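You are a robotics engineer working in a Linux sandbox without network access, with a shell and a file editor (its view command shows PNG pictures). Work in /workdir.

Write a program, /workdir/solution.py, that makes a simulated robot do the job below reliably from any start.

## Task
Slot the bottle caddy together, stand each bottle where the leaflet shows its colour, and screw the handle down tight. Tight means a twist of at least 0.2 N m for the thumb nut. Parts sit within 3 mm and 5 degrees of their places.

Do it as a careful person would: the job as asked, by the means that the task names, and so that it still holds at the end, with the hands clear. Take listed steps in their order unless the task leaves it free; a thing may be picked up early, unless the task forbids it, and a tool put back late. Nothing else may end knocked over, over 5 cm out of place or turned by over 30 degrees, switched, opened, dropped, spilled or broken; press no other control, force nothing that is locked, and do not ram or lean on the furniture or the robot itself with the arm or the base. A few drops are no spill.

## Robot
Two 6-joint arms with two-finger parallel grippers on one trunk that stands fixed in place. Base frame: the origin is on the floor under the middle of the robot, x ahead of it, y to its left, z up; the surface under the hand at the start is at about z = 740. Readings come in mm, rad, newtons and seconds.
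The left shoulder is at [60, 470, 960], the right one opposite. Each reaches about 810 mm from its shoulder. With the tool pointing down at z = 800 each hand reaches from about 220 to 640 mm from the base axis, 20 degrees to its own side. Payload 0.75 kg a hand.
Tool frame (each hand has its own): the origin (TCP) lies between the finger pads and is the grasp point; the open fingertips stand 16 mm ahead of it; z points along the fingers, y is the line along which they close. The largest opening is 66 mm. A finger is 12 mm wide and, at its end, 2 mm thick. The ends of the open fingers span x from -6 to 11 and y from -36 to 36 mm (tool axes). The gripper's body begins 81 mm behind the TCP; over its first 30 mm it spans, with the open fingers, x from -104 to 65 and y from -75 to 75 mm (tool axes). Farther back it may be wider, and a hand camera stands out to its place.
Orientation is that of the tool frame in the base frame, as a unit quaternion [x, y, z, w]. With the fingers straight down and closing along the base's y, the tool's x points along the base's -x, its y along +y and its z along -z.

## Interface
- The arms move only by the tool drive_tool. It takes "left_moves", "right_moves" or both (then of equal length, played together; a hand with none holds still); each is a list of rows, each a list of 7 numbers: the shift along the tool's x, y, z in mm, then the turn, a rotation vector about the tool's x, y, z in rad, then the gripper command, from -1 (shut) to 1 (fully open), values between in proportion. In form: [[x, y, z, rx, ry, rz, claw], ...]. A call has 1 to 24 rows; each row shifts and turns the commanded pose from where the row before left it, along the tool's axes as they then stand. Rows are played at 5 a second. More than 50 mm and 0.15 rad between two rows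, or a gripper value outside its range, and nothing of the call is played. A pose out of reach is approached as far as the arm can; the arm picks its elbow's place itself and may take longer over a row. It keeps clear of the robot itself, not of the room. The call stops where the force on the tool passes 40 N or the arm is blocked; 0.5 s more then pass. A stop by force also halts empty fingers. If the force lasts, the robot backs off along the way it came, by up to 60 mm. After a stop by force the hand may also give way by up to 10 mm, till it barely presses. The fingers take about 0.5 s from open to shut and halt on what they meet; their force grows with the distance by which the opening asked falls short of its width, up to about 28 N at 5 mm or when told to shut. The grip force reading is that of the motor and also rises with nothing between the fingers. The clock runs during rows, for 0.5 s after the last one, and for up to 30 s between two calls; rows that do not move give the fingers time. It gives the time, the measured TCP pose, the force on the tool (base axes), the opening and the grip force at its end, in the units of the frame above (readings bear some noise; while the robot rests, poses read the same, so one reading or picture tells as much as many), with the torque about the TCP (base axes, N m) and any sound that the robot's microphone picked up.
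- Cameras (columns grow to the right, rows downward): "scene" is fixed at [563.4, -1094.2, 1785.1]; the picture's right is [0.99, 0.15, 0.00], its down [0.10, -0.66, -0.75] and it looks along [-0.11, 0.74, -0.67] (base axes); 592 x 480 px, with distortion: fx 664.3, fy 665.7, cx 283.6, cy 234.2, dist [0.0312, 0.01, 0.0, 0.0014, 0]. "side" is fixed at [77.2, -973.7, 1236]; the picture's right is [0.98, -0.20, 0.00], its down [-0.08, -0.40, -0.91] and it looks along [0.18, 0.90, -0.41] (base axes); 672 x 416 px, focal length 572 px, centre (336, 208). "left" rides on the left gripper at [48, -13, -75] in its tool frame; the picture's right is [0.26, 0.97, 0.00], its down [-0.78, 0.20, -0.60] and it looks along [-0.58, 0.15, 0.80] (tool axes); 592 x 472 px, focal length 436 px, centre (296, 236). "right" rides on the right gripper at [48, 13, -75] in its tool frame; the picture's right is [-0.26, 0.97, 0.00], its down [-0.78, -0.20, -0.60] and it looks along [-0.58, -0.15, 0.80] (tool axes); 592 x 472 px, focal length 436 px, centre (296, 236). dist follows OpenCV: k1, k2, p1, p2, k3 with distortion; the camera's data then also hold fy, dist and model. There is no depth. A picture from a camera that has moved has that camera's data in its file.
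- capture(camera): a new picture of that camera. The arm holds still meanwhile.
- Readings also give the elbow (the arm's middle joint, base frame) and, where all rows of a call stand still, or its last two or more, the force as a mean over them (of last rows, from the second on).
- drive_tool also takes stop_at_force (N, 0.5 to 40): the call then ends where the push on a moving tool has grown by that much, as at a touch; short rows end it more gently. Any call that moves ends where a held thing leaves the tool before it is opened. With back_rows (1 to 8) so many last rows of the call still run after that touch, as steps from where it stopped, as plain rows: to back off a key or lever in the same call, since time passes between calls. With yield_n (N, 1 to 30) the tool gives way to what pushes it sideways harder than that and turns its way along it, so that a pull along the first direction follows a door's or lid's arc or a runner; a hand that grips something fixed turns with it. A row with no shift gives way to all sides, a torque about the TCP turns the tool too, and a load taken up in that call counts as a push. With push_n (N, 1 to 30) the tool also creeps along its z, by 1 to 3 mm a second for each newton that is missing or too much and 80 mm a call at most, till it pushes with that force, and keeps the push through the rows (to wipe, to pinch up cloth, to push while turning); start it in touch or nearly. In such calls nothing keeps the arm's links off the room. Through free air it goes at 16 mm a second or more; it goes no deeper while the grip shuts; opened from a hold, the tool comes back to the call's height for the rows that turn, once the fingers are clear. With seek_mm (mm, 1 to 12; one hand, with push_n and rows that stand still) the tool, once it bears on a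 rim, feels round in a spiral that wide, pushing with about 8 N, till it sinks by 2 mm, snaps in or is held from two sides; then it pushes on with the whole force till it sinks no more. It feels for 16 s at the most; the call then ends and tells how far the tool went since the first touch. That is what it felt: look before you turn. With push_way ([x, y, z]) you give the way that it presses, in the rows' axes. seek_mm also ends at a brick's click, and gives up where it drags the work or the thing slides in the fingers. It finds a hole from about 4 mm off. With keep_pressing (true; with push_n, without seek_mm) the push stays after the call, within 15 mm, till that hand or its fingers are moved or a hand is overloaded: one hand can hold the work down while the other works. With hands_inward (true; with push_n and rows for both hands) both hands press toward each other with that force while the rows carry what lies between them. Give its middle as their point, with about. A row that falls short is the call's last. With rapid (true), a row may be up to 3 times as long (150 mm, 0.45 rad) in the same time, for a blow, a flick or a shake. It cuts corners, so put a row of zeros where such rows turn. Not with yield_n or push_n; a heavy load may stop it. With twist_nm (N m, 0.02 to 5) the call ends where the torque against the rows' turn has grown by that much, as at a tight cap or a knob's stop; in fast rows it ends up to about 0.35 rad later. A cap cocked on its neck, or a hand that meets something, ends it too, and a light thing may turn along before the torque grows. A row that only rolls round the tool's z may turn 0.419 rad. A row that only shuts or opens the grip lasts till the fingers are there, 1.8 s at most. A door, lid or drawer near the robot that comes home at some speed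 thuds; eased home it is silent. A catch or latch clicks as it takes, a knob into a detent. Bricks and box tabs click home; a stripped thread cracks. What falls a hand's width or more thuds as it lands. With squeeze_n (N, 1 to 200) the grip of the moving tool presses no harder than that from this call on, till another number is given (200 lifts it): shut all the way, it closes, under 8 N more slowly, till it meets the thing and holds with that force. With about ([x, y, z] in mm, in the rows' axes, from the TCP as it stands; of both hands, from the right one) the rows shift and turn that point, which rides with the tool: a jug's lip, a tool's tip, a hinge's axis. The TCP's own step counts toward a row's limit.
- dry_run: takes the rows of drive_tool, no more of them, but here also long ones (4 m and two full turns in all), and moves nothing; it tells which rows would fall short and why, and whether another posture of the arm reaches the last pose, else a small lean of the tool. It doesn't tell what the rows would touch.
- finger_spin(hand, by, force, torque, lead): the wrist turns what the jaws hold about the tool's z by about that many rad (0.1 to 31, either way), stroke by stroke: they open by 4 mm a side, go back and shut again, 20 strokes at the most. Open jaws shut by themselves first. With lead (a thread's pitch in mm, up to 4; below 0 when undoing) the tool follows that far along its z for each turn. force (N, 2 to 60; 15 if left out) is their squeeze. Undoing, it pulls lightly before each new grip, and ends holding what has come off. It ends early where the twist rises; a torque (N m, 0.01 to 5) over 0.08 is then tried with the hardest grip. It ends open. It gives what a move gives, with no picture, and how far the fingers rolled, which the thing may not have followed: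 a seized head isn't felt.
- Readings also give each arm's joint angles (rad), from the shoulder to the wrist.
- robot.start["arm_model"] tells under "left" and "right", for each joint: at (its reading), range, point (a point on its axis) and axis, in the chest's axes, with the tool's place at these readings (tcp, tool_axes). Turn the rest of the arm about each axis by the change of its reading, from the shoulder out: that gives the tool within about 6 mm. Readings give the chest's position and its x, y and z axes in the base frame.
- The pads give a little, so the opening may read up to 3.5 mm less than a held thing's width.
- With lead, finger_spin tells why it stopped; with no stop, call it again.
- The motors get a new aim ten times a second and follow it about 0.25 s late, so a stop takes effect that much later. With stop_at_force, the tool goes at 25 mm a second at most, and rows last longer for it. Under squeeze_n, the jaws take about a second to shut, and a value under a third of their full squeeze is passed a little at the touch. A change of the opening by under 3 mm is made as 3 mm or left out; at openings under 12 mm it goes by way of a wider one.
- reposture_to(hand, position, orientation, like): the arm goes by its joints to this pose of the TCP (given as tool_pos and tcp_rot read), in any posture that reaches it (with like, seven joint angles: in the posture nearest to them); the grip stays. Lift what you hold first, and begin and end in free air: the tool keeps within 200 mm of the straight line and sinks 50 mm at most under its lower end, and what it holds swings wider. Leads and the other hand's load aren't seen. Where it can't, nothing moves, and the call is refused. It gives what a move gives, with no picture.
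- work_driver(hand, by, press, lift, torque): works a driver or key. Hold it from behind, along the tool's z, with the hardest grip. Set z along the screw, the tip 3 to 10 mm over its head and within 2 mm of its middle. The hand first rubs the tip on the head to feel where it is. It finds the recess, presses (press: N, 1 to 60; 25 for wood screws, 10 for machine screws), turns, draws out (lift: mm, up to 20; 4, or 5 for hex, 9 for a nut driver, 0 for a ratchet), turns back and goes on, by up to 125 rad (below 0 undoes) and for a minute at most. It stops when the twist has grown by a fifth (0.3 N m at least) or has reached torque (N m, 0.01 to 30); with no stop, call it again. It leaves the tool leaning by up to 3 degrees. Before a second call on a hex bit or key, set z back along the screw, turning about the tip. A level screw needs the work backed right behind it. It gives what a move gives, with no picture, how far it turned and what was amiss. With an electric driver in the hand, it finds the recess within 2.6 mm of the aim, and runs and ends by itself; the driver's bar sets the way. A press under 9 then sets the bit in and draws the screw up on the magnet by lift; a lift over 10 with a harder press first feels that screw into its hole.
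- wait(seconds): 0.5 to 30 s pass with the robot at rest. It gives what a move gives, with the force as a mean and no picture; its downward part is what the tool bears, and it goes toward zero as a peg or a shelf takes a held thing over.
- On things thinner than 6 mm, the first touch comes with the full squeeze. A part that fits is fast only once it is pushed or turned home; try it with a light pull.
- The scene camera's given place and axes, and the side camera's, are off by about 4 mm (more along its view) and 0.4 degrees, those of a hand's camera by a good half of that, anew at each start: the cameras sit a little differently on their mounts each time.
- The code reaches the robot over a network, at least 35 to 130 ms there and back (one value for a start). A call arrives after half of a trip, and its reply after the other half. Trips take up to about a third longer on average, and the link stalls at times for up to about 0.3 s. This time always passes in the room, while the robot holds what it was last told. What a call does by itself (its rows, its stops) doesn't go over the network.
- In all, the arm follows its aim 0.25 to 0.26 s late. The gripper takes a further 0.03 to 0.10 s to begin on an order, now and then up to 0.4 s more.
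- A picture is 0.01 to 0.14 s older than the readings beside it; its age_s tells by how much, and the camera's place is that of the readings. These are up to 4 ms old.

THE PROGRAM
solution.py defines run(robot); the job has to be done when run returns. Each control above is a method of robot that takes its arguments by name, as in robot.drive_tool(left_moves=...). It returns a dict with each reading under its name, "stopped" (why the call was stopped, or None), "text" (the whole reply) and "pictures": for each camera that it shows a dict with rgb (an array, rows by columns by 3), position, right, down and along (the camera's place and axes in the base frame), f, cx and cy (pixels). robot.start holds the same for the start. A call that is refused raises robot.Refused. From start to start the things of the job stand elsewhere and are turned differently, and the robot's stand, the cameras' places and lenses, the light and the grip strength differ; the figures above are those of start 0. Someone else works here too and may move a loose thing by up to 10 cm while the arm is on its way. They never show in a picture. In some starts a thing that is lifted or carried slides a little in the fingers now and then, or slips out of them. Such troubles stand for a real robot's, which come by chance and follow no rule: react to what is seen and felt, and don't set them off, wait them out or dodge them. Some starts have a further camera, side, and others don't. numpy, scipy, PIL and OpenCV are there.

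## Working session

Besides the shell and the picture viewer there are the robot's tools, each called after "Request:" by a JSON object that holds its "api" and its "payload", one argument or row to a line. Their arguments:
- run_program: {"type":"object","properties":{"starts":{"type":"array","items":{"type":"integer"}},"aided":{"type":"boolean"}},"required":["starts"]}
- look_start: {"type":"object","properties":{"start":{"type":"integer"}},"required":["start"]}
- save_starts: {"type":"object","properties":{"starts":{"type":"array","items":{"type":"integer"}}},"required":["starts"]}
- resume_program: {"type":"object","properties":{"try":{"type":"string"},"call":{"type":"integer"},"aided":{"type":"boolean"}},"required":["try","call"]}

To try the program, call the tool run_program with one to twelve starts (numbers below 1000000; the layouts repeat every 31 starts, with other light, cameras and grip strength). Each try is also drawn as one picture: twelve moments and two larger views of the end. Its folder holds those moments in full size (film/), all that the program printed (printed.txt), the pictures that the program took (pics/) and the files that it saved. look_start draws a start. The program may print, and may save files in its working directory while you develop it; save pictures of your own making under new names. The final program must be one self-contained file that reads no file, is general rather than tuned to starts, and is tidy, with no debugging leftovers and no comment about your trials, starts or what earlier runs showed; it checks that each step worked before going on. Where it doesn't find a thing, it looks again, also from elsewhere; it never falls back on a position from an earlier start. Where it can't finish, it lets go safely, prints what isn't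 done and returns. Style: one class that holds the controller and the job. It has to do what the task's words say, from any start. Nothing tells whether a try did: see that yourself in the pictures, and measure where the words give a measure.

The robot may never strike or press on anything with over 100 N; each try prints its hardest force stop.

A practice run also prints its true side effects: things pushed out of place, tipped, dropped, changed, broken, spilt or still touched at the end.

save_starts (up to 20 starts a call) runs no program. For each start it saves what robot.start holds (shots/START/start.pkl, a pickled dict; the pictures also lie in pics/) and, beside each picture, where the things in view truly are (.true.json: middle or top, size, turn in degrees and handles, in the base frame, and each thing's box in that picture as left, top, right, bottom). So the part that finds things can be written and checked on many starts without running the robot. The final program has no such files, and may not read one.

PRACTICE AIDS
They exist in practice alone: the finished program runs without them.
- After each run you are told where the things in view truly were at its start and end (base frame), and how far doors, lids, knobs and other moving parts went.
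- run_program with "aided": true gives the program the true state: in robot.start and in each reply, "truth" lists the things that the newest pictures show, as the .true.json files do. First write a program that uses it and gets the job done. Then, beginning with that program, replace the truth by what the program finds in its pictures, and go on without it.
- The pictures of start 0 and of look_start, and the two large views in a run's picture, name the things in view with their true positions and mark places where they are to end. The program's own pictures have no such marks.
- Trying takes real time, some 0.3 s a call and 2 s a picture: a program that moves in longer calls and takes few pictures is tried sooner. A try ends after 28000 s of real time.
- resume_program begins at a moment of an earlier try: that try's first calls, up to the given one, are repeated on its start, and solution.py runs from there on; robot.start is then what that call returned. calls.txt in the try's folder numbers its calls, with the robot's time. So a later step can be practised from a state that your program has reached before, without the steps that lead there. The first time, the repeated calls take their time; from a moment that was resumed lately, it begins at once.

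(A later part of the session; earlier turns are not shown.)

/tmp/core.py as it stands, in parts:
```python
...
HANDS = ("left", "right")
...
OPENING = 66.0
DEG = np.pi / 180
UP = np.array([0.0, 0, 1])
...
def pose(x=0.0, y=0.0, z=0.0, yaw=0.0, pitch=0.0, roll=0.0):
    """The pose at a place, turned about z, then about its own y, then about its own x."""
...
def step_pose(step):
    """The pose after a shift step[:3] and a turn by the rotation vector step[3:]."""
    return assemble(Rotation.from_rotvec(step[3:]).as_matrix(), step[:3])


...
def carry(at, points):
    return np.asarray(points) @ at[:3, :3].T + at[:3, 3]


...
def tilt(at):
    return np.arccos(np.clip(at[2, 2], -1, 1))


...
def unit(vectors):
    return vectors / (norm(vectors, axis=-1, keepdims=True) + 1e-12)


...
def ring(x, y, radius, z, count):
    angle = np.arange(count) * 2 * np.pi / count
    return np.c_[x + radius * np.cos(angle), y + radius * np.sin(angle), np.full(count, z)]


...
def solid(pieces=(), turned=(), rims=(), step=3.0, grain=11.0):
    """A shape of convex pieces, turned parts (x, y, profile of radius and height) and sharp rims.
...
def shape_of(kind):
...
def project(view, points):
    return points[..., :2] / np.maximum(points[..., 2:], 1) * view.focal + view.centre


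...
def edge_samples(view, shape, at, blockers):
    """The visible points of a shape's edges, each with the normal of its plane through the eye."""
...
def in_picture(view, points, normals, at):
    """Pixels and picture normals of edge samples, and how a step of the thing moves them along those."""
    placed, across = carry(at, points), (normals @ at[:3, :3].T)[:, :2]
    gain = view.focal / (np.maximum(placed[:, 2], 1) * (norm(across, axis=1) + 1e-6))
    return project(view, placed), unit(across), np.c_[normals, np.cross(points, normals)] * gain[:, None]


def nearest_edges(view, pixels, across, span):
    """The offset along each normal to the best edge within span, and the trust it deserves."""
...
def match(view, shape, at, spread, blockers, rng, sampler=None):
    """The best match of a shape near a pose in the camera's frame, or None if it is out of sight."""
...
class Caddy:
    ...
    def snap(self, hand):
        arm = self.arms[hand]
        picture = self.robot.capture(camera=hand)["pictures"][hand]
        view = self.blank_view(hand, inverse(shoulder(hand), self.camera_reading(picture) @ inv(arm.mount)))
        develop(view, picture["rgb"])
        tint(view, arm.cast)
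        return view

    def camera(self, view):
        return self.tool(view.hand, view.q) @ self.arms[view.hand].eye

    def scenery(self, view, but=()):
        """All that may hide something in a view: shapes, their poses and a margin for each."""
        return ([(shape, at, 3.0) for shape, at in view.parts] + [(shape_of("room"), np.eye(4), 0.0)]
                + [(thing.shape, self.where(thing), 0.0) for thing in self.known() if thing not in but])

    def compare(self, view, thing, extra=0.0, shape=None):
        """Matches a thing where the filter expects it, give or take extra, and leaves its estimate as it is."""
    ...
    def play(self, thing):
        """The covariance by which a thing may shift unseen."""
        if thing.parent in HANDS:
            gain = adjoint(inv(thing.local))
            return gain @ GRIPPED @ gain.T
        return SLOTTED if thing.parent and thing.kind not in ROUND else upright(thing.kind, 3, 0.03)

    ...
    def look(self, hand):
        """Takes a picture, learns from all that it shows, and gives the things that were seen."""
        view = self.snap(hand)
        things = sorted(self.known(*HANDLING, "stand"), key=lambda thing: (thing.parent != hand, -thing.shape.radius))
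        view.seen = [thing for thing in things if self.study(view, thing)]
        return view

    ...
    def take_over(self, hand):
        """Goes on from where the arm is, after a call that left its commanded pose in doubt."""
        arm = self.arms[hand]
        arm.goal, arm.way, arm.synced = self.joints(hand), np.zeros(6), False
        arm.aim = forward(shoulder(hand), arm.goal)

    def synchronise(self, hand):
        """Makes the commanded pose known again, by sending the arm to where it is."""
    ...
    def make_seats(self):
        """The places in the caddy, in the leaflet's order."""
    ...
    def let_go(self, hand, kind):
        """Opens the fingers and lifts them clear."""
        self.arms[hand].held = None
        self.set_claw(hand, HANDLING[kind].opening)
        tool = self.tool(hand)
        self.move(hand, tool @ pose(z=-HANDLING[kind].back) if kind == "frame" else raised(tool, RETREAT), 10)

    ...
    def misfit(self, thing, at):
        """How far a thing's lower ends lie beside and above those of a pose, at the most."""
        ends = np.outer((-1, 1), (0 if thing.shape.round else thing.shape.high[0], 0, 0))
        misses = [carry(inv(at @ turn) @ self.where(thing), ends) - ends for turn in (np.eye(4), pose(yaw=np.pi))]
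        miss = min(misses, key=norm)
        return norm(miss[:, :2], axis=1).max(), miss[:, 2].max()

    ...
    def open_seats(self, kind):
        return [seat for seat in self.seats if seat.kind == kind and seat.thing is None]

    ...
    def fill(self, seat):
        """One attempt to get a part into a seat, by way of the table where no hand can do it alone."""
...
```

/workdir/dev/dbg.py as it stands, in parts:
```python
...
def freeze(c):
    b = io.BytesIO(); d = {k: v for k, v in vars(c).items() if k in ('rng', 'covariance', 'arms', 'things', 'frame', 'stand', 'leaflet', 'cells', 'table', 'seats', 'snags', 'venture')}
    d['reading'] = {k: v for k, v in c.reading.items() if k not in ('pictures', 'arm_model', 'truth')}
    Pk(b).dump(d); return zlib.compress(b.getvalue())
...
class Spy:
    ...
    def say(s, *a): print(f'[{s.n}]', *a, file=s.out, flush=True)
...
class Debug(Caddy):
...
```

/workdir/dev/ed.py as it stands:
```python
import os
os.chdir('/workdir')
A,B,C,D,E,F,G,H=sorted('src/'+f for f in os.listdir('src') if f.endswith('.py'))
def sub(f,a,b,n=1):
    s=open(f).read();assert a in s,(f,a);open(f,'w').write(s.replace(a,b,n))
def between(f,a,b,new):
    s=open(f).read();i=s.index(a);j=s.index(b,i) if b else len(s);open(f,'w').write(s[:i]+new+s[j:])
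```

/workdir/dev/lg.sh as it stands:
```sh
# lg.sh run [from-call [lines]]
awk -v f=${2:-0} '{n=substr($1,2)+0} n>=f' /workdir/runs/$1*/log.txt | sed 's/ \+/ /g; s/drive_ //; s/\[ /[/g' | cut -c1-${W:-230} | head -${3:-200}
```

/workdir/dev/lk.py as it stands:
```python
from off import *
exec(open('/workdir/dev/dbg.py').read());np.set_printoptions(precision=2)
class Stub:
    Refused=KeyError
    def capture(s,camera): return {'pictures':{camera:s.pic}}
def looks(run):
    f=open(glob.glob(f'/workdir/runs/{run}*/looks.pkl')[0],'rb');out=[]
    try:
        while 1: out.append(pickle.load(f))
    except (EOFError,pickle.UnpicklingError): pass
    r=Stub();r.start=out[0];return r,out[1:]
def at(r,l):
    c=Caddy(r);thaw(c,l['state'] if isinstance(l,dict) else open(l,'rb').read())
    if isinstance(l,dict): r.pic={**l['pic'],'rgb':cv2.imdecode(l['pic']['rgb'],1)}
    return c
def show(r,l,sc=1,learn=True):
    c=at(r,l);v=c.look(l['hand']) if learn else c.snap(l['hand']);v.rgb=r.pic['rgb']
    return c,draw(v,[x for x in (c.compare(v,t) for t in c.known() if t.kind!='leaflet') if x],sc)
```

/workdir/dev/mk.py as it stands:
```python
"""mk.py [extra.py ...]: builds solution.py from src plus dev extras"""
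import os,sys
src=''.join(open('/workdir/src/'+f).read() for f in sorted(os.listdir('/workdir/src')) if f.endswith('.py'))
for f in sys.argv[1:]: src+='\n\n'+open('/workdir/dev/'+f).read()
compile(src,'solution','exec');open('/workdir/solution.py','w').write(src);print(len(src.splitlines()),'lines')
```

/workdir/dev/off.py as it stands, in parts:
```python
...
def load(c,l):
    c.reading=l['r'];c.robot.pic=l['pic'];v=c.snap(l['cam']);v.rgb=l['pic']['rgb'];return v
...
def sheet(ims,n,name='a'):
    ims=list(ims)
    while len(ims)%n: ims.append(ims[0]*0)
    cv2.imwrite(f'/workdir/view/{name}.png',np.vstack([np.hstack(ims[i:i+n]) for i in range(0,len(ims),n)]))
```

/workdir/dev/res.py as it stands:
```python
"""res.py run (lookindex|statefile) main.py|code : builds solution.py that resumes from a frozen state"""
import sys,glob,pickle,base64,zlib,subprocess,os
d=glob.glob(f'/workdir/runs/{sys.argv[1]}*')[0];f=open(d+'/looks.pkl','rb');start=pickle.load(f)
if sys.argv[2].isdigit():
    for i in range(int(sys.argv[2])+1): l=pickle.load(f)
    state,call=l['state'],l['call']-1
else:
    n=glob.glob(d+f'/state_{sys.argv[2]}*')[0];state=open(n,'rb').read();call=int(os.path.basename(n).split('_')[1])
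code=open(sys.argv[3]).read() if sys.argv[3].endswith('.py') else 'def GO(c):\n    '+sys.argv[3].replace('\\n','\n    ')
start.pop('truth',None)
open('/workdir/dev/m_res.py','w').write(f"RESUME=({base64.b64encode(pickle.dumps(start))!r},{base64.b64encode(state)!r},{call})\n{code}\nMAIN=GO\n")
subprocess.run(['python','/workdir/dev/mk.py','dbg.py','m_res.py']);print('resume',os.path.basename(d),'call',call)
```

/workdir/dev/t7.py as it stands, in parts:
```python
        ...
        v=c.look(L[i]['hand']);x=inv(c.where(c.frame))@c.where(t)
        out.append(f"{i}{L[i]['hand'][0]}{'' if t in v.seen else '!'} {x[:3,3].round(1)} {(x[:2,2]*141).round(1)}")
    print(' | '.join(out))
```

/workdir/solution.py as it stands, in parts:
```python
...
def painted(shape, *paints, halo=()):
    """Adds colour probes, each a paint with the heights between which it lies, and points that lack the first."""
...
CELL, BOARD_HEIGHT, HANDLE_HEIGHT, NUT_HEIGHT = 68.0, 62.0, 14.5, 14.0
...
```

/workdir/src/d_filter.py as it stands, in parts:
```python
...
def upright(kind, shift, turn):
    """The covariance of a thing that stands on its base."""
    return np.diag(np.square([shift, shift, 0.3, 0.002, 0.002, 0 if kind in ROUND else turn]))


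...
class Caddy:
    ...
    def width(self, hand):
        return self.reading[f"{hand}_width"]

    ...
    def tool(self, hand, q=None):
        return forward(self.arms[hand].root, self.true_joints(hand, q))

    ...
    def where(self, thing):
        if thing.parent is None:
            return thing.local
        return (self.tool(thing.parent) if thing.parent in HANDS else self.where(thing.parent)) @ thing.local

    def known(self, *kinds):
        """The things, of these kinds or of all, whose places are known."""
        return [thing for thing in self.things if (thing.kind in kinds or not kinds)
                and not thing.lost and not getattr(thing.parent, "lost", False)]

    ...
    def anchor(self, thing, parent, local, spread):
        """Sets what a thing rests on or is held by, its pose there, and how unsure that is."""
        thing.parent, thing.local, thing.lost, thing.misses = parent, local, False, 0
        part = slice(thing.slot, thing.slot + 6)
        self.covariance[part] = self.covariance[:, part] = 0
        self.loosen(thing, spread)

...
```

```bash
cd /workdir/dev; W=220 bash lg.sh 025_start2 552 75; ls ../runs/025_start2 | head -40
```

```text
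[552] look#126 l fra79/60 !han85/30 sid57/60 sid62/38 cro55/60 cro60/78 !cid58/30 !cid60/19 bit62/80 gin63/81 | moved []
[552] deliver -> True
[552] misfit handle h165 [0.4 0.2] tilt 0.4
[552] FILL nut[325.1 -64.9 925.8]
[552] PICK nut138 right lean0 cost3 at[414.1 -140.5]
[553] l 15 t929 [251. 443.2 1100.1] F [2.3 -0.9 0.6] Mz -0.04 w 62.0 
[554] r 2 t930 [162.5 -94. 1035. ] F [-0.5 0.1 0.9] Mz 0.0 w 48.0 
[555] r 16 t934 [306.5 -132.4 999.1] F [-2.2 -1.9 -0.6] Mz 0.01 w 48.0 
[556] r 10 t937 [415.7 -147.9 818.1] F [-2.1 -1.8 0.9] Mz 0.02 w 48.0 
[557] look#127 r nut64/92 | moved []
[558] r 9 t940 [418.1 -148.2 764.1] F [0.7 -0.4 1. ] Mz 0.01 w 48.0 
[559] r 2 t941 [417.9 -148.1 763.9] F [-0.8 -1. 2.3] Mz -0.03 w 24.2 
[560] r 7 t943 [417.4 -148. 797.1] F [1.8 1.5 -3.7] Mz -0.02 w 24.2 
[561] look#128 r nut76/85 | moved ['nut[0.1 0.5 0.7 -1.1 0.3 -0. ]']
[561] pick -> True
[561] DELIVER right nut[325.1 -64.9 925.8]
[562] r 10 t946 [415.6 -147.2 964.6] F [-0.3 1. -2.3] Mz -0.05 w 24.2 
[563] r 8 t949 [324. -71.4 979.5] F [0.9 0.3 -2.2] Mz -0.04 w 24.2 
[564] l 2 t950 [250. 444.5 1099.9] F [1.1 -0.6 1. ] Mz 0.03 w 65.9 
[565] l 17 t954 [338.2 100.9 1103.8] F [-2.6 3. -1.9] Mz 0.02 w 65.9 
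[566] look#129 l fra74/47 !han61/28 sid76/32 sid51/40 bit66/68 gin55/66 nut70/65 | moved ['bit[0.8 -1.5 1.4 -1.2 -0.2 -0.2]', 'nut[0.5 0.1 -0.3 1.5 -0.5 -0.1]']
[567] look#130 r nut77/85 fra87/60 han82/75 gin61/65 | moved ['nut[0.3 1.1 1.2 9.5 -2.7 -0. ]']
[568] r 8 t958 [324.9 -73.7 954.9] F [-1.9 -4.2 -1.4] Mz 0.01 w 24.2 
[569] look#131 l fra77/50 han58/82 sid74/34 sid56/43 bit63/67 gin62/66 nut63/87 | moved ['nut[0.1 0.2 -0.7 -0.5 0.3 0. ]']
[570] look#132 r nut73/84 fra83/35 han70/71 gin67/54 | moved ['nut[-0. -0.4 0.1 -0.4 -0. 0. ]']
[570] misfit nut h193 [1.8 -1. ] tilt 0.6
[571] r 7 t961 [324.3 -72.5 956.6] F [1.4 1.1 1.1] Mz 0.01 w 24.2 
[572] look#133 l fra74/58 han58/80 sid74/32 sid59/38 bit62/67 gin63/67 nut67/87 | moved ['nut[0. 0.2 -0.3 -0.2 0.1 0. ]']
[573] look#134 r nut73/83 fra84/40 han72/71 gin67/57 | moved ['nut[-0.2 -0.3 0.1 -0.2 0.1 0. ]']
[573] misfit nut h193 [0.9 0.6] tilt 0.4
[574] r 6 t964 [323.1 -72.7 954.1] F [2.7 1.9 0.1] Mz -0.03 w 24.2 
[575] look#135 l fra74/58 han58/83 sid72/36 sid58/37 bit63/67 gin64/66 nut70/85 | moved ['nut[0. 0.1 -0.3 -0.3 0.2 0. ]']
[576] look#136 r nut77/84 fra85/41 han84/77 gin68/54 | moved ['nut[-0.1 -0.1 0.1 0. 0. 0. ]']
[576] misfit nut h193 [2.1 -2.1] tilt 0.4
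[577] r 7 t967 [324.3 -71.5 957.5] F [-0.2 -0.9 -0.4] Mz -0.01 w 24.2 
[578] look#137 l fra75/53 han58/78 sid72/34 sid54/39 bit63/66 gin55/67 nut65/85 | moved ['nut[0. 0.2 -0.4 -0.1 0.2 -0. ]']
[579] look#138 r nut73/83 fra84/37 han74/73 gin68/53 | moved ['nut[0.1 -0.2 0.2 -0. -0. -0. ]']
[579] misfit nut h193 [0.4 1.2] tilt 0.1
[580] r 5 t970 [324.9 -71. 950.4] F [-1. -1.8 8.7] Mz -0.02 w 24.2 
[581] look#139 l fra75/68 han60/85 sid74/37 sid50/38 bit64/67 gin61/64 nut61/87 | moved ['nut[0.1 0.1 -0. 0.5 -0.1 -0. ]']
[582] look#140 r nut75/78 fra84/31 han71/84 gin67/49 | moved ['nut[0.1 0.6 0.3 1.1 -0.2 0. ]']
[582] misfit nut h186 [1.5 1.5] tilt 0.9
[583] r 8 t973 [325. -72.4 955.4] F [0.3 0.7 0.3] Mz 0.0 w 24.4 
[584] look#141 l fra77/51 han57/81 sid76/39 sid55/39 bit64/67 gin55/66 nut70/88 | moved ['nut[0. 0.2 -0.1 0.4 -0.1 0. ]']
[585] look#142 r nut73/79 fra86/31 han76/70 gin65/52 | moved ['nut[0.3 0.8 0.8 6.1 -2. 0. ]']
[585] misfit nut h193 [0.6 0.3] tilt 3.7
[586] r 6 t976 [324.4 -70.8 950.1] F [-1.9 -2.5 3.6] Mz 0.02 w 24.4 
[587] look#143 l fra74/57 han58/86 sid74/37 sid60/39 bit64/66 gin63/65 nut79/82 | moved ['nut[0.1 0.2 -0.2 0.2 -0. 0. ]']
[588] look#144 r nut76/81 fra85/39 han71/83 gin64/46 | moved ['nut[-0. 0.1 -0.2 2.2 -0.4 0. ]']
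[588] misfit nut h186 [1.7 1.8] tilt 2.0
[589] r 8 t979 [324.9 -71.5 954.8] F [0.3 1.4 0.1] Mz 0.02 w 24.4 
[590] look#145 l fra75/57 han59/85 sid78/39 sid55/39 bit64/66 gin56/66 | moved ['nut[0. 0. 0. -0. -0. 0.]']
[591] look#146 r nut76/80 fra89/54 han79/75 gin61/61 | moved ['nut[-0. 0.2 0.2 1.5 -0.2 0. ]']
[591] misfit nut h193 [0.9 -0.4] tilt 0.9
[592] r 6 t982 [324.1 -70.7 957.3] F [0.2 0.1 0.2] Mz 0.01 w 24.4 
[593] look#147 l fra75/56 han59/80 sid76/36 sid57/39 bit64/65 gin56/66 | moved ['nut[0. 0. 0. 0. -0. 0.]']
[594] look#148 r nut78/81 fra89/35 han71/72 gin62/71 | moved ['nut[0.1 0.4 0.1 2.5 -0.6 0. ]']
[594] misfit nut h193 [1.8 2.3] tilt 1.7
[595] r 6 t984 [324.1 -72.7 954.1] F [-0.4 0.8 0.5] Mz -0.01 w 24.4 
[596] look#149 l fra76/57 han61/85 sid77/39 sid60/37 bit64/65 gin56/65 | moved ['nut[0. 0. 0. 0. -0. 0.]']
[597] look#150 r nut75/81 fra90/39 han74/76 | moved ['nut[-0.1 0.2 0.1 1. -0.2 0. ]']
[597] misfit nut h193 [0.7 -0.7] tilt 0.6
[598] r 5 t987 [324.5 -72.1 950.3] F [-3.3 -3.3 8.8] Mz 0.01 w 24.4 
[599] look#151 l fra72/64 han58/82 sid72/41 sid65/37 bit61/62 gin55/65 | moved ['nut[-0. 0. 0. 0. -0. 0.]']
[600] look#152 r nut75/80 !fra91/14 han79/66 gin59/64 | moved ['nut[0.7 1.8 -0.6 3.3 -0.8 -0. ]']
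[600] misfit nut h186 [2. 2.] tilt 2.5
[601] r 8 t990 [324.6 -73.4 952.4] F [1.9 1.9 1.9] Mz -0.03 w 24.4 
[602] look#153 l fra73/58 han64/91 sid78/41 sid64/34 bit61/65 gin56/66 | moved ['nut[0. 0. 0. 0. -0. 0.]']
[603] look#154 r nut71/81 fra93/60 han83/71 | moved ['nut[0.6 2.2 -0.7 -0.7 0.1 0. ]']
[603] misfit nut h193 [2.6 -3.7] tilt 0.5
[604] r 7 t993 [323.9 -75.7 954.5] F [2.6 2.5 0.1] Mz 0.04 w 24.4 
[605] look#155 l fra73/56 han66/83 sid78/42 sid61/33 bit63/64 gin56/66 | moved ['nut[0. 0. 0.1 0. -0. 0. ]']
[606] look#156 r nut71/82 fra92/60 han76/69 | moved ['nut[0. 0.2 0. -0.7 0. 0. ]']
[606] misfit nut h193 [0.6 -1.5] tilt 0.4
[607] r 5 t995 [324.2 -74.9 951.9] F [4.2 6.5 5.5] Mz 0.02 w 24.5 
calls.txt
film
film.png
log.txt
looks.pkl
moves.pkl
pics
printed.txt
solution.py
state_270_fill.bin
state_280_deliver.bin
state_300_fill.bin
state_308_deliver.bin
state_331_fill.bin
state_340_deliver.bin
state_380_centre.bin
state_388_fill.bin
state_397_deliver.bin
state_422_centre.bin
state_433_fill.bin
state_433_park.bin
state_443_deliver.bin
state_451_fill.bin
state_458_deliver.bin
state_482_fill.bin
state_490_deliver.bin
state_517_fill.bin
state_527_deliver.bin
state_552_fill.bin
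state_561_deliver.bin
state_end.bin
```

```bash
cd /workdir/dev; cat > crop.py <<'EOF'
# crop.py run:idx,idx kind [half] : zoomed raw crops round a thing, with and without the model's edges
from lk import *
kind=sys.argv[2];half=int(sys.argv[3]) if len(sys.argv)>3 else 60;ims=[]
run,idx=sys.argv[1].split(':');r,L=looks(run)
for i in eval(f'[{idx}]'):
    c=at(r,L[i]);v=c.look(L[i]['hand']);rgb=r.pic['rgb']
    held=[a.held for a in c.arms.values() if a.held and a.held.kind==kind]
    cam=inv(c.camera(v))
    t=held[0] if held else min(c.known(kind),key=lambda t:norm(project(v,carry(cam@c.where(t),t.shape.middle))-v.centre))
    p=project(v,carry(cam@c.where(t),t.shape.middle));sc=200/half
    M=np.array([[sc,0,200-p[0]*sc],[0,sc,200-p[1]*sc]])
    raw=cv2.warpAffine(rgb,M,(400,400),flags=cv2.INTER_CUBIC);ov=raw.copy()
    for o in c.known():
        x=o.kind!='leaflet' and c.compare(v,o)
        if x:
            for q,w in zip(x.pixels,x.weight): cv2.circle(ov,tuple(int(a) for a in M@[*q,1]),1,(0,255,0) if w>.4 else (255,0,0),-1)
    cv2.putText(raw,f"{i}{L[i]['hand'][0]}",(5,20),0,.7,(255,255,0),2);ims+=[raw,ov]
sheet(ims,4)
EOF
./py crop.py 025_start2:127,128,130,129,142,143 nut 70
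```

```text
(no output)
```

View /workdir/view/a.png

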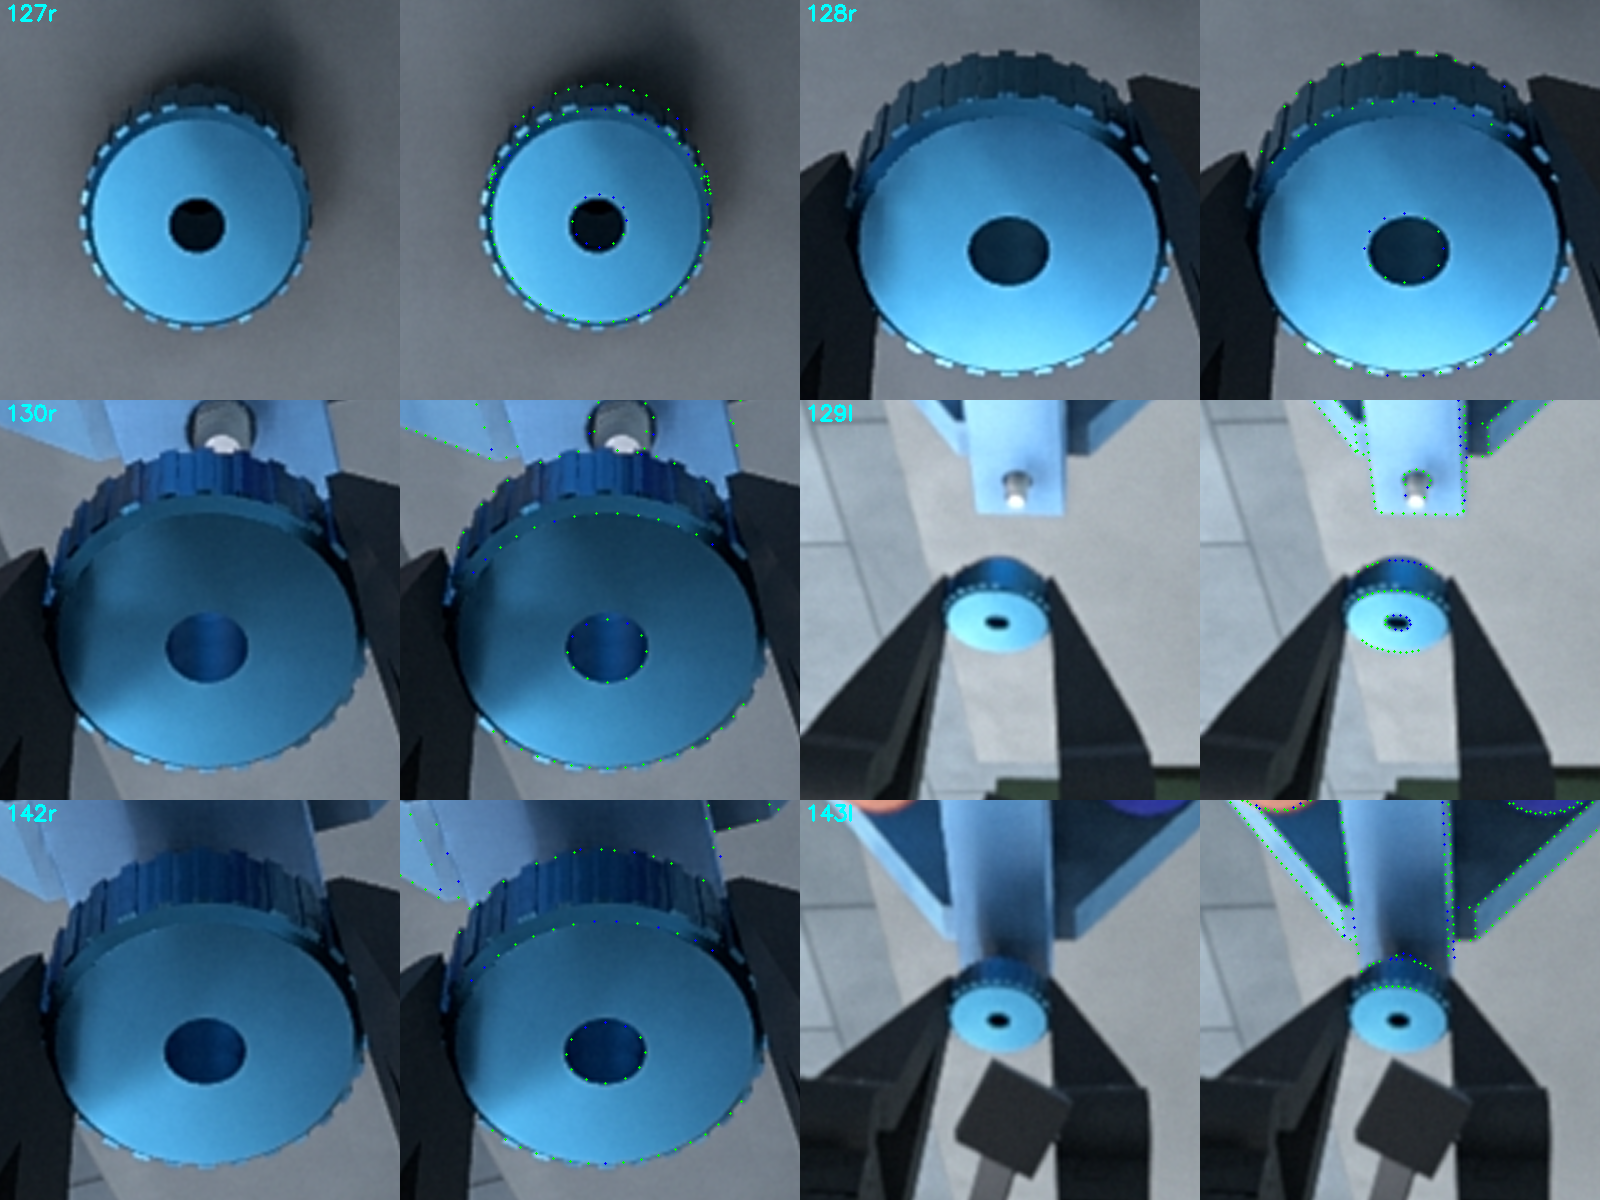

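```bash
cd /workdir/dev; cat fitb.py | cut -c1-240; sed -i 's/ims+=\[raw,ov\]/ims+=[raw[...,::-1],ov[...,::-1]]/' crop.py; grep -n "def sheet" -A8 off.py | cut -c1-200; python - <<'EOF'
import json,glob
for f in sorted(glob.glob('/workdir/shots/2/pics/*scene.true.json'))[:1]:
    t=json.load(open(f))
    for x in (t if isinstance(t,list) else t.get('things',t)):
        if 'nut' in str(x) or 'handle' in str(x.get('name','')): print(x)
EOF
ls ../runs
```

```text
from lk import *
from scipy.interpolate import PchipInterpolator as PC
import lk,off
Z=np.array([0,4,84,92,98,104,110,116,122,128,137.]);R=np.array([26,27.8,28,27.2,25.6,23,19.4,15.8,13.7,12.9,12.4])
RIMS=np.array([(14.9,138),(13.6,143.7),(12.2,145),(26.4,1)])
def build(sh):
    z=np.r_[2:86:3,86:126:1,126:137:2.];f=PC(Z,R);sh.outline=np.c_[0*z,0*z,f(z),z,-f(z,1)]
    P=[ring(0,0,r,h,36) for r,h in RIMS];sh.points=np.vstack(P);sh.ways=unit(np.cross(UP,sh.points*[1,1,0]))
    prof=[(25.5,0),(27.6,4),(27.8,88),(24,101),(14.5,117),(12,128),(12,138),(RIMS[0,0]-.1,138),(RIMS[1,0]-.1,143.6),(RIMS[2,0]-.1,144.9)]
    sh.planes=solid([],[(0,0,prof)]).planes
D=[]
for run in ('018_start2','018_start4','016_start2','016_start4'):
    r,L=looks(run)
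    for i,l in enumerate(L):
        if i<14 or (run=='018_start2' and i>116 and i%3) or (run=='016_start2' and i<28): continue
        c=at(r,l);v=c.look(l['hand']);del v.chroma,v.colour,v.distance;v.tone=v.tone.astype(np.float16);cam=inv(c.camera(v));items=[]
        for t in v.seen:
            if t.kind in BOTTLES and norm(carry(cam@c.where(t),[0,0,100]))<420:
                sp=c.play(t) if t.parent in HANDS else upright(t.kind,2,0)+np.diag([0,0,.3,1e-5,1e-5,0])
                items.append([t.shape,cam@c.where(t),sp+np.eye(6)*1e-8,[(o,cam@p,m) for o,p,m in c.scenery(v,[t])]])
        if items and len(D)<150: D.append((v,items))
n=len(Z)+8
for it in range(7):
    for k in BOTTLES: build(shape_of(k))
    H=np.zeros((n,n));g=np.zeros(n);fits=[]
    for v,items in D:
        w=SimpleNamespace(**{**vars(v),'tone':v.tone.astype(np.float32)})
        for item in items:
            sh,A,sp,bl=item;res=refine(w,lambda p:edge_samples(w,sh,p,bl),A,sp,item[4] if len(item)>4 else np.zeros(6)) if 0 else refine(w,lambda p:edge_samples(w,sh,p,bl),A,sp,np.zeros(6))
            if not res or res.fit<.4: continue
            fits.append((res.fit,norm(carry(A,[0,0,140]))));B=A@step_pose(res.step);P,N=edge_samples(w,sh,B,bl);px,ac,gain=in_picture(w,P,N,B)
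            o,tr=nearest_edges(w,px,ac,3);blur=np.hypot(1,.25*w.focal/carry(B,P)[:,2]);wt=tr/(1+(o/blur/.8)**2)/blur**2
            er=(gain[:,:2]*unit(P[:,:2])).sum(1);J=np.zeros((len(P),n));rim=np.full(len(P),-1)
            for j,(rr,h) in enumerate(RIMS):
                m=(np.abs(P[:,2]-h)<1e-6)&(np.abs(norm(P[:,:2],axis=1)-rr)<1e-6);rim[m]=j;J[m,len(Z)+2*j]=er[m];J[m,len(Z)+2*j+1]=gain[m,2]
            for j in range(len(Z)): J[rim<0,j]=(er*np.interp(P[:,2],Z,np.eye(len(Z))[j]))[rim<0]
            Hp=gain.T@(gain*wt[:,None])+inv(sp)*3;X=J.T@(gain*wt[:,None]);gp=gain.T@(wt*o)-3*inv(sp)@res.step
            H+=J.T@(J*wt[:,None])-X@inv(Hp)@X.T;g+=J.T@(wt*o)-X@inv(Hp)@gp
    pr=np.full(n,20.);pr[len(Z)+5]=1e6;d=np.linalg.solve(H+np.diag(pr),g)*1.3;R=R+d[:len(Z)];RIMS=RIMS+d[len(Z):].reshape(-1,2);f=np.array(fits)
    print(len(f),f[f[:,1]<100,0].mean().round(3),f[f[:,1]>100,0].mean().round(3),R,RIMS.ravel(),flush=True)
38:def sheet(ims,n,name='a'):
39-    ims=list(ims)
40-    while len(ims)%n: ims.append(ims[0]*0)
41-    cv2.imwrite(f'/workdir/view/{name}.png',np.vstack([np.hstack(ims[i:i+n]) for i in range(0,len(ims),n)]))
{'name': 'handle bar', 'centre': [503.0, 506.0, 747.0], 'size': [248.0, 24.0, 15.0], 'yaw': -92.0, 'tilt': 0, 'foot_top_z': [740.0, 755.0], 'box': [355, 136, 400, 190]}
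{'name': 'thumb nut', 'centre': [234.0, 403.0, 747.0], 'size': [26.0, 26.0, 14.0], 'yaw': 140.0, 'tilt': 0, 'foot_top_z': [740.0, 754.0], 'box': [275, 146, 284, 154]}
{'name': 'thumb nut', 'centre': [415.0, -143.0, 747.0], 'size': [26.0, 26.0, 14.0], 'yaw': -121.0, 'tilt': 0, 'foot_top_z': [740.0, 754.0], 'box': [213, 312, 226, 325]}
003_start0
004_start0
005_start1
006_start1
007_start1
008_start0
008_start1
008_start2
008_start3
009_start0
009_start31
009_start62
010_start0
010_start62
011_start0
012_start0
013_start0
013_start1
013_start2
013_start4
013_start5
013_start6
014_start7
014_start8
014_start9
015_start40
015_start41
015_start42
015_start43
015_start44
015_start45
015_start46
015_start47
015_start48
015_start49
015_start50
015_start51
016_start2
016_start4
017_start2
018_start2
018_start4
019_start4
020_start2
021_start2
022_start2
023_start2
024_start2
025_start2
```

```bash
cd /workdir/dev; cat > fitn.py <<'EOF'
from lk import *
RIMS=np.array([(11.5,14),(3.1,14),(12.7,12.6),(12.7,5.3)]);R=np.array([12.7])
def build(sh):
    z=np.r_[6:12.1:1.5];sh.outline=np.c_[0*z,0*z,R[0]+0*z,z,0*z]
    P=[ring(0,0,r,h,48 if r>5 else 24) for r,h in RIMS];sh.points=np.vstack(P);sh.ways=unit(np.cross(UP,sh.points*[1,1,0]))
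    prof=[(7,0),(7,5),(RIMS[3,0]-.1,RIMS[3,1]),(RIMS[2,0]-.1,RIMS[2,1]),(RIMS[0,0]-.1,13.95)]
    sh.planes=solid([],[(0,0,prof)]).planes
D=[]
for run in ('025_start2','020_start2','018_start4','018_start2','016_start4'):
    r,L=looks(run)
    for i,l in enumerate(L):
        if run=='025_start2' and not 126<i<141 : continue
        if run[:3] in ('018','016') and i>30: continue
        c=at(r,l)
        if not c.known('nut'): continue
        for t in c.things: t.shape=shape_of(t.kind)
        v=c.snap(l['hand']);cam=inv(c.camera(v));items=[]
        for t in c.known('nut'):
            if norm(carry(cam@c.where(t),[0,0,10]))<260:
                x=c.compare(v,t,c.play(t))
                if x and x.fit>.5 and x.count>40:
                    sp=np.diag(np.square([2,2,.6,.01,.01,0])) if t.parent in HANDS else upright(t.kind,2,0)+np.diag([0,0,.3,1e-5,1e-5,0])
                    items.append([t.shape,cam@c.where(t)@step_pose(x.step*[1,1,0,0,0,0]),sp+np.eye(6)*1e-8,[(o,cam@p,m) for o,p,m in c.scenery(v,[t])]])
        if items: D.append((v,items));print(run,i,end='; ')
n=9;print()
for it in range(9):
    build(shape_of('nut'))
    H=np.zeros((n,n));g=np.zeros(n);fits=[];per=[]
    for w,items in D:
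        for item in items:
            sh,A,sp,bl=item;res=match(w,sh,A,sp,bl,np.random.default_rng(0))
            if not res or res.fit<.4: continue
            fits.append((res.fit,norm(carry(A,[0,0,14]))));B=A@step_pose(res.step);P,N=edge_samples(w,sh,B,bl);px,ac,gain=in_picture(w,P,N,B)
            o,tr=nearest_edges(w,px,ac,3);blur=np.hypot(1,.25*w.focal/carry(B,P)[:,2]);wt=tr/(1+(o/blur/.8)**2)/blur**2
            er=(gain[:,:2]*unit(P[:,:2])).sum(1);J=np.zeros((len(P),n));rim=np.full(len(P),-1)
            for j,(rr,h) in enumerate(RIMS):
                m=(np.abs(P[:,2]-h)<1e-6)&(np.abs(norm(P[:,:2],axis=1)-rr)<1e-6);rim[m]=j;J[m,1+2*j]=er[m];J[m,2+2*j]=gain[m,2]
            per.append([(wt*blur**2)[rim==j].mean() if (rim==j).any() else np.nan for j in range(-1,4)])
            J[rim<0,0]=er[rim<0]
            Hp=gain.T@(gain*wt[:,None])+inv(sp)*3;X=J.T@(gain*wt[:,None]);gp=gain.T@(wt*o)-3*inv(sp)@res.step
            H+=J.T@(J*wt[:,None])-X@inv(Hp)@X.T;g+=J.T@(wt*o)-X@inv(Hp)@gp
    pr=np.full(n,20.);pr[[2,4]]=1e6;d=np.linalg.solve(H+np.diag(pr),g)*1.3;R=R+d[:1];RIMS=RIMS+d[1:].reshape(-1,2);f=np.array(fits)
    print(len(f),f[f[:,1]<110,0].mean().round(3),f[f[:,1]>110,0].mean().round(3),R,RIMS.ravel(),np.nanmean(per,0),flush=True)
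r,L=looks('025_start2');c=at(r,L[129]);print(inv(c.arms['right'].held.local).round(2))
EOF
timeout 500 ./py fitn.py
```

```text
025_start2 127; 025_start2 128; 025_start2 130; 025_start2 132; 025_start2 134; 025_start2 136; 025_start2 138; 025_start2 140; 020_start2 12; 020_start2 13; 020_start2 15; 020_start2 17; 020_start2 19; 020_start2 21; 020_start2 23; 018_start4 24; 018_start4 25; 018_start4 26; 018_start4 27; 018_start4 28; 
20 0.614 0.617 [12.94] [11.94 14.    3.27 14.   12.97 12.66 13.    5.22] [0.84 0.59 0.8  0.74 0.61]
20 0.718 0.761 [12.96] [11.96 14.    3.26 14.   12.99 12.74 13.06  5.2 ] [0.87 0.8  0.88 0.79 0.62]
20 0.718 0.767 [12.96] [11.95 14.    3.26 14.   12.99 12.78 13.1   5.23] [0.87 0.8  0.88 0.79 0.64]
20 0.722 0.772 [12.95] [11.95 14.    3.26 14.   12.99 12.81 13.14  5.3 ] [0.86 0.8  0.89 0.79 0.64]
20 0.725 0.773 [12.92] [11.94 14.    3.26 14.   12.98 12.84 13.18  5.39] [0.83 0.81 0.88 0.79 0.63]
20 0.724 0.777 [12.95] [11.94 14.    3.26 14.   12.98 12.86 13.22  5.48] [0.86 0.81 0.89 0.79 0.63]
20 0.727 0.782 [12.93] [11.94 14.    3.26 14.   12.98 12.91 13.25  5.56] [0.83 0.81 0.89 0.79 0.64]
20 0.731 0.783 [12.91] [11.94 14.    3.26 14.   12.99 12.95 13.26  5.61] [0.85 0.81 0.9  0.79 0.64]
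20 0.73 0.785 [12.95] [11.94 14.    3.26 14.   13.   12.99 13.28  5.66] [0.83 0.8  0.89 0.8  0.64]
[[ 0.26  0.97  0.01 -0.39]
 [ 0.97 -0.26  0.02 -1.39]
 [ 0.02  0.   -1.   19.94]
 [ 0.    0.    0.    1.  ]]
```

```bash
cd /workdir/dev; cat > /tmp/e.py <<'EOF'
from ed import *
between(B,'        rims = [(0, 0, 12.4, NUT_HEIGHT)','        return painted(shape, ("brass"','''        rims = [(0, 0, 11.95, NUT_HEIGHT), (0, 0, 3.25, NUT_HEIGHT), (0, 0, 13, 12.8), (0, 0, 13, 5.2)]
        shape = solid([], [(0, 0, [(7, 0), (7, 5.2), (12.9, 5.2), (12.9, 12.8), (11.9, NUT_HEIGHT)])], rims, 1.5, 6)
        shape.outline = shape.outline[shape.outline[:, 4] == 0]
''')
EOF
./py /tmp/e.py; W=420 bash lg.sh 020_start2 0 200 | tail -42 | grep -v "look#"; tail -30 ../runs/020_start2/solution.py | grep -v RESUME | cut -c1-200
```

```text
[299] PICK nut138 right lean0 cost8 at[413.6 -141.3]
[300] l 15 t534 [252.2 445.6 1098.7] F [1.6 -0.6 0.5] Mz -0.01 w 44.0 
[301] r 2 t535 [245.8 -75.7 1006.2] F [0.2 0. 0.7] Mz 0.02 w 48.0 
[302] r 9 t538 [386. -173.2 987.5] F [-2.1 -2.3 -1.3] Mz -0.01 w 48.0 
[303] r 8 t540 [413.7 -147.8 812.8] F [-0.9 -0.7 0.6] Mz 0.02 w 48.0 
[305] r 9 t543 [414. -148.2 759.8] F [-0.3 -0.7 0.7] Mz 0.0 w 48.0 
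[306] r 2 t544 [415.1 -147.9 759.7] F [0.3 -0.4 0.1] Mz 0.0 w 24.9 
[307] r 7 t546 [418.8 -144.9 799.2] F [1.2 1. -1.8] Mz 0.03 w 24.9 
[307] pick -> True
[307] DELIVER right nut[325.1 -65.5 919.6] 
[309] r 10 t549 [413.5 -146.6 966.5] F [0. -0.2 -2.5] Mz -0.01 w 24.9 
[310] r 10 t552 [324. -71.7 975.5] F [-2.1 -3.7 -1.5] Mz 0.0 w 24.9 
[311] l 2 t553 [251.4 446.9 1098.6] F [1.3 0.1 1.4] Mz 0.02 w 65.9 
[312] l 19 t558 [386.9 90.1 1104.8] F [-3.7 2.7 -2.9] Mz 0.06 w 65.9 
[315] r 6 t561 [324.2 -72.1 953.7] F [0.7 -0.6 1.1] Mz 0.02 w 24.9 
[317] misfit nut h195 [0.8 -1.8] tilt 0.2
[317] SCREW right nut[324.7 -65.3 919.6] 
[318] r 6 t564 [324.6 -71.9 949.2] F [0.3 0.2 1.3] Mz 0.0 w 24.9 
[320] misfit nut h180 [0.7 8.7] tilt 0.3
[321] r 2 {'push_n': 8, 'seek_mm': 3, 'push_way': [-0.010219036233219079, -0.06991063749938026, 0.9975009143168213]} t578 [322.7 -81.7 944.9] F [5.2 2.7 6.5] Mz -0.16 w 24.9 the right tool went since the first touch: [-2.0, -9.5, -0.9]
[323] misfit nut h179 [1. 6.1] tilt 1.6
[324] finger r 0 {'by': 31, 'force': 15, 'torque': 0.35, 'lead': 1} t643 [320.5 -81.6 946.8] F [-1.3 -1.3 -0.5] Mz 0.02 w 39.6 fingers rolled: 19.024 | strokes: 7
[325] finger r 0 {'by': 31, 'force': 15, 'torque': 0.35, 'lead': 1} t704 [316.4 -83.5 941.9] F [-0.2 -1.9 -0.8] Mz -0.02 w 38.6 fingers rolled: 15.708 | strokes: 6
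[326] finger r 0 {'by': 31, 'force': 15, 'torque': 0.35, 'lead': 1} t741 [316.6 -85. 944.6] F [1.5 1.8 0.9] Mz 0.03 w 0.0 STOP the grip shut on nothing fingers rolled: 2.112 | strokes: 3 | stopped: the grip shut on nothing
[327] finger r 0 {'by': 31, 'force': 15, 'torque': 0.35, 'lead': 1} t743 [316.6 -85. 944.6] F [1. 1.9 0.7] Mz -0.02 w 0.0 STOP the jaws are shut, and hold nothing fingers rolled: 0.0 | strokes: 0 | stopped: the jaws are shut, and hold nothing
[328] repost r 0 t744 [316.8 -85.2 944.3] F [1.9 3.3 1.5] Mz 0.0 w 0.0 
[329] r 2 t746 [315.9 -84.3 944.1] F [0.1 0.3 -0.1] Mz -0.03 w 47.7 
[330] r 7 t748 [316.3 -85.1 978.9] F [0.1 1.2 -2.5] Mz 0.02 w 47.7 
[332] deliver -> True
[332] misfit nut h179 [0.4 0. ] tilt 0.1
def traced(name):
    def method(s, *a, **k):
        def show(x):
            if hasattr(x, 'grip'): return f"{x.thing.kind}{x.thing.slot} {x.hand} lean{np.degrees(np.arcsin(np.clip(norm(x.grip[:2, 2]), 0, 1))):.0f} cost{x.cost:.0f} at{s.where(x.thing)[:2, 3]}"
            if hasattr(x, 'kind'): return f"{x.kind}{s.where(x)[:3, 3] if x.local is not None else ''}"
            return x if isinstance(x, str) else ''
        s.say(name.upper(), *map(show, a))
        if name in ('fill', 'park', 'drag', 'screw', 'deliver', 'make_workplace', 'hook'): open(f'state_{s.robot.n}_{name}.bin', 'wb').write(freeze(s))
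        try: r = getattr(Caddy, name)(s, *a, **k)
        except RuntimeError as e: s.say(name, 'RAISED', e); raise
        if r is not None: s.say(name, '->', r)
        return r
    if hasattr(Caddy, name): setattr(Debug, name, method)
for name in ('survey', 'fill', 'park', 'pick', 'deliver', 'drag', 'relocate', 'find', 'screw', 'make_workplace', 'hook', 'recover'): traced(name)
def run(robot):
    c = Debug(robot); t0 = time.process_time()
    try: MAIN(c)
    except Exception as e: t = '/'.join(f'{f.name}:{f.lineno}' for f in traceback.extract_tb(e.__traceback__)[2:] if f.name != 'method') + ' ' + repr(e); print(t); c.say(t)
    finally:
        open('state_end.bin', 'wb').write(freeze(c)); print('calls', c.robot.n, 'looks', c.count, 'cpu', round(time.process_time() - t0))
MAIN = lambda c: c.work()


def GO(c):
    c.fill(c.open_seats("handle")[0])
    print(c.open_seats("handle"))
    c.fill(c.open_seats("nut")[0])
MAIN=GO
```

```bash
cd /workdir/dev; cat > m_n.py <<'EOF'
def screw(self, hand, seat, turn, hands):
    arm, thing = self.arms[hand], self.arms[hand].held
    self.say('SCREW')
    open(f'state_{self.robot.n}_screw.bin', 'wb').write(freeze(self))
    grip = inv(thing.local)
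    for k in range(4):
        self.reading = self.robot.finger_spin(hand=hand, by=31, force=15, torque=0.35, lead=1)
        arm.held, arm.claw = None, 2 * self.width(hand) / OPENING - 1
        self.take_over(hand)
        self.anchor(thing, self.frame, seat.local @ pose(z=-3), np.diag(np.square([0.5, 0.5, 3, 0.01, 0.01, 0])))
        for each in hands: self.look(each)
        self.misfit(thing, self.where(seat))
        self.say('tool in nut', (inv(self.where(thing)) @ self.tool(hand))[:3, 3], tilt(self.tool(hand)) / DEG, [x['centre'] for x in self.robot.truth if 'nut' in x['name'] or 'handle' in x['name']])
        if self.reading['stopped']: break
    self.synchronise(hand)
    self.let_go(hand, 'nut')
    return True
Debug.screw = screw
def GO(c):
    for t in c.things: t.shape = shape_of(t.kind)
    old = c.seats; c.seats = c.make_seats()
    for a, b in zip(old, c.seats): b.thing = a.thing
    c.fill(max(c.open_seats('nut'), key=lambda seat: c.where(seat)[0, 3]))
EOF
python res.py 025_start2 552_fill m_n.py
```

```text
1930 lines
resume 025_start2 call 552
```

Request:
{"api": "resume_program", "payload": {
  "try": "025_start2",
  "call": 552,
  "aided": true
}}

```text
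start 2: the program ran to its end; ended at 1205 s after 33 calls; force stops 0; side effects: none; picture: runs/026_start2/film.png
truly, at the start (base frame, mm): caddy frame middle [479.0, 170.0, 834.0], turned -59.0 degrees; side board middle [286.0, 471.0, 779.0], turned -81.0 degrees; side board middle [323.0, 477.0, 779.0], turned -81.0 degrees; middle board middle [361.0, 483.0, 779.0], turned -81.0 degrees; cross board middle [398.0, 489.0, 779.0], turned -81.0 degrees; cross board middle [436.0, 495.0, 779.0], turned -81.0 degrees; bitter stubby bottle middle [277.0, -155.0, 812.0], turned -8.0 degrees; bitter stubby bottle middle [395.0, -239.0, 812.0], turned -18.0 degrees; cider stubby bottle middle [607.0, -273.0, 812.0], turned -109.0 degrees; cider stubby bottle middle [310.0, -7.0, 812.0], turned 5.0 degrees; ginger stubby bottle middle [505.0, -194.0, 812.0], turned 7.0 degrees; ginger stubby bottle middle [590.0, -32.0, 812.0], turned 40.0 degrees; handle bar middle [503.0, 506.0, 747.0], turned -92.0 degrees; thumb nut middle [234.0, 403.0, 747.0], turned 140.0 degrees; thumb nut middle [415.0, -143.0, 747.0], turned -121.0 degrees; board stand middle [361.0, 483.0, 751.0], turned -81.0 degrees
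truly, at the end (base frame, mm): caddy frame middle [321.0, 44.0, 834.0], turned -88.0 degrees; side board middle [253.0, 41.0, 783.0], turned -88.0 degrees; side board middle [390.0, 46.0, 783.0], turned -88.0 degrees; middle board middle [322.0, 44.0, 783.0], turned -88.0 degrees; cross board middle [320.0, 77.0, 783.0], turned 2.0 degrees; cross board middle [323.0, 10.0, 783.0], turned 2.0 degrees; bitter stubby bottle middle [359.0, -23.0, 824.0], turned 41.0 degrees; bitter stubby bottle middle [285.0, 113.0, 824.0], turned 60.0 degrees; cider stubby bottle middle [288.0, 42.0, 824.0], turned -75.0 degrees; cider stubby bottle middle [355.0, 45.0, 824.0], turned 21.0 degrees; ginger stubby bottle middle [291.0, -24.0, 824.0], turned 114.0 degrees; ginger stubby bottle middle [354.0, 112.0, 824.0], turned -2.0 degrees; handle bar middle [321.0, 44.0, 912.0], turned -89.0 degrees; thumb nut middle [234.0, 403.0, 747.0], turned 140.0 degrees; thumb nut middle [325.0, -67.0, 927.0], turned -103.0 degrees
calls 585 looks 14 cpu 8
```

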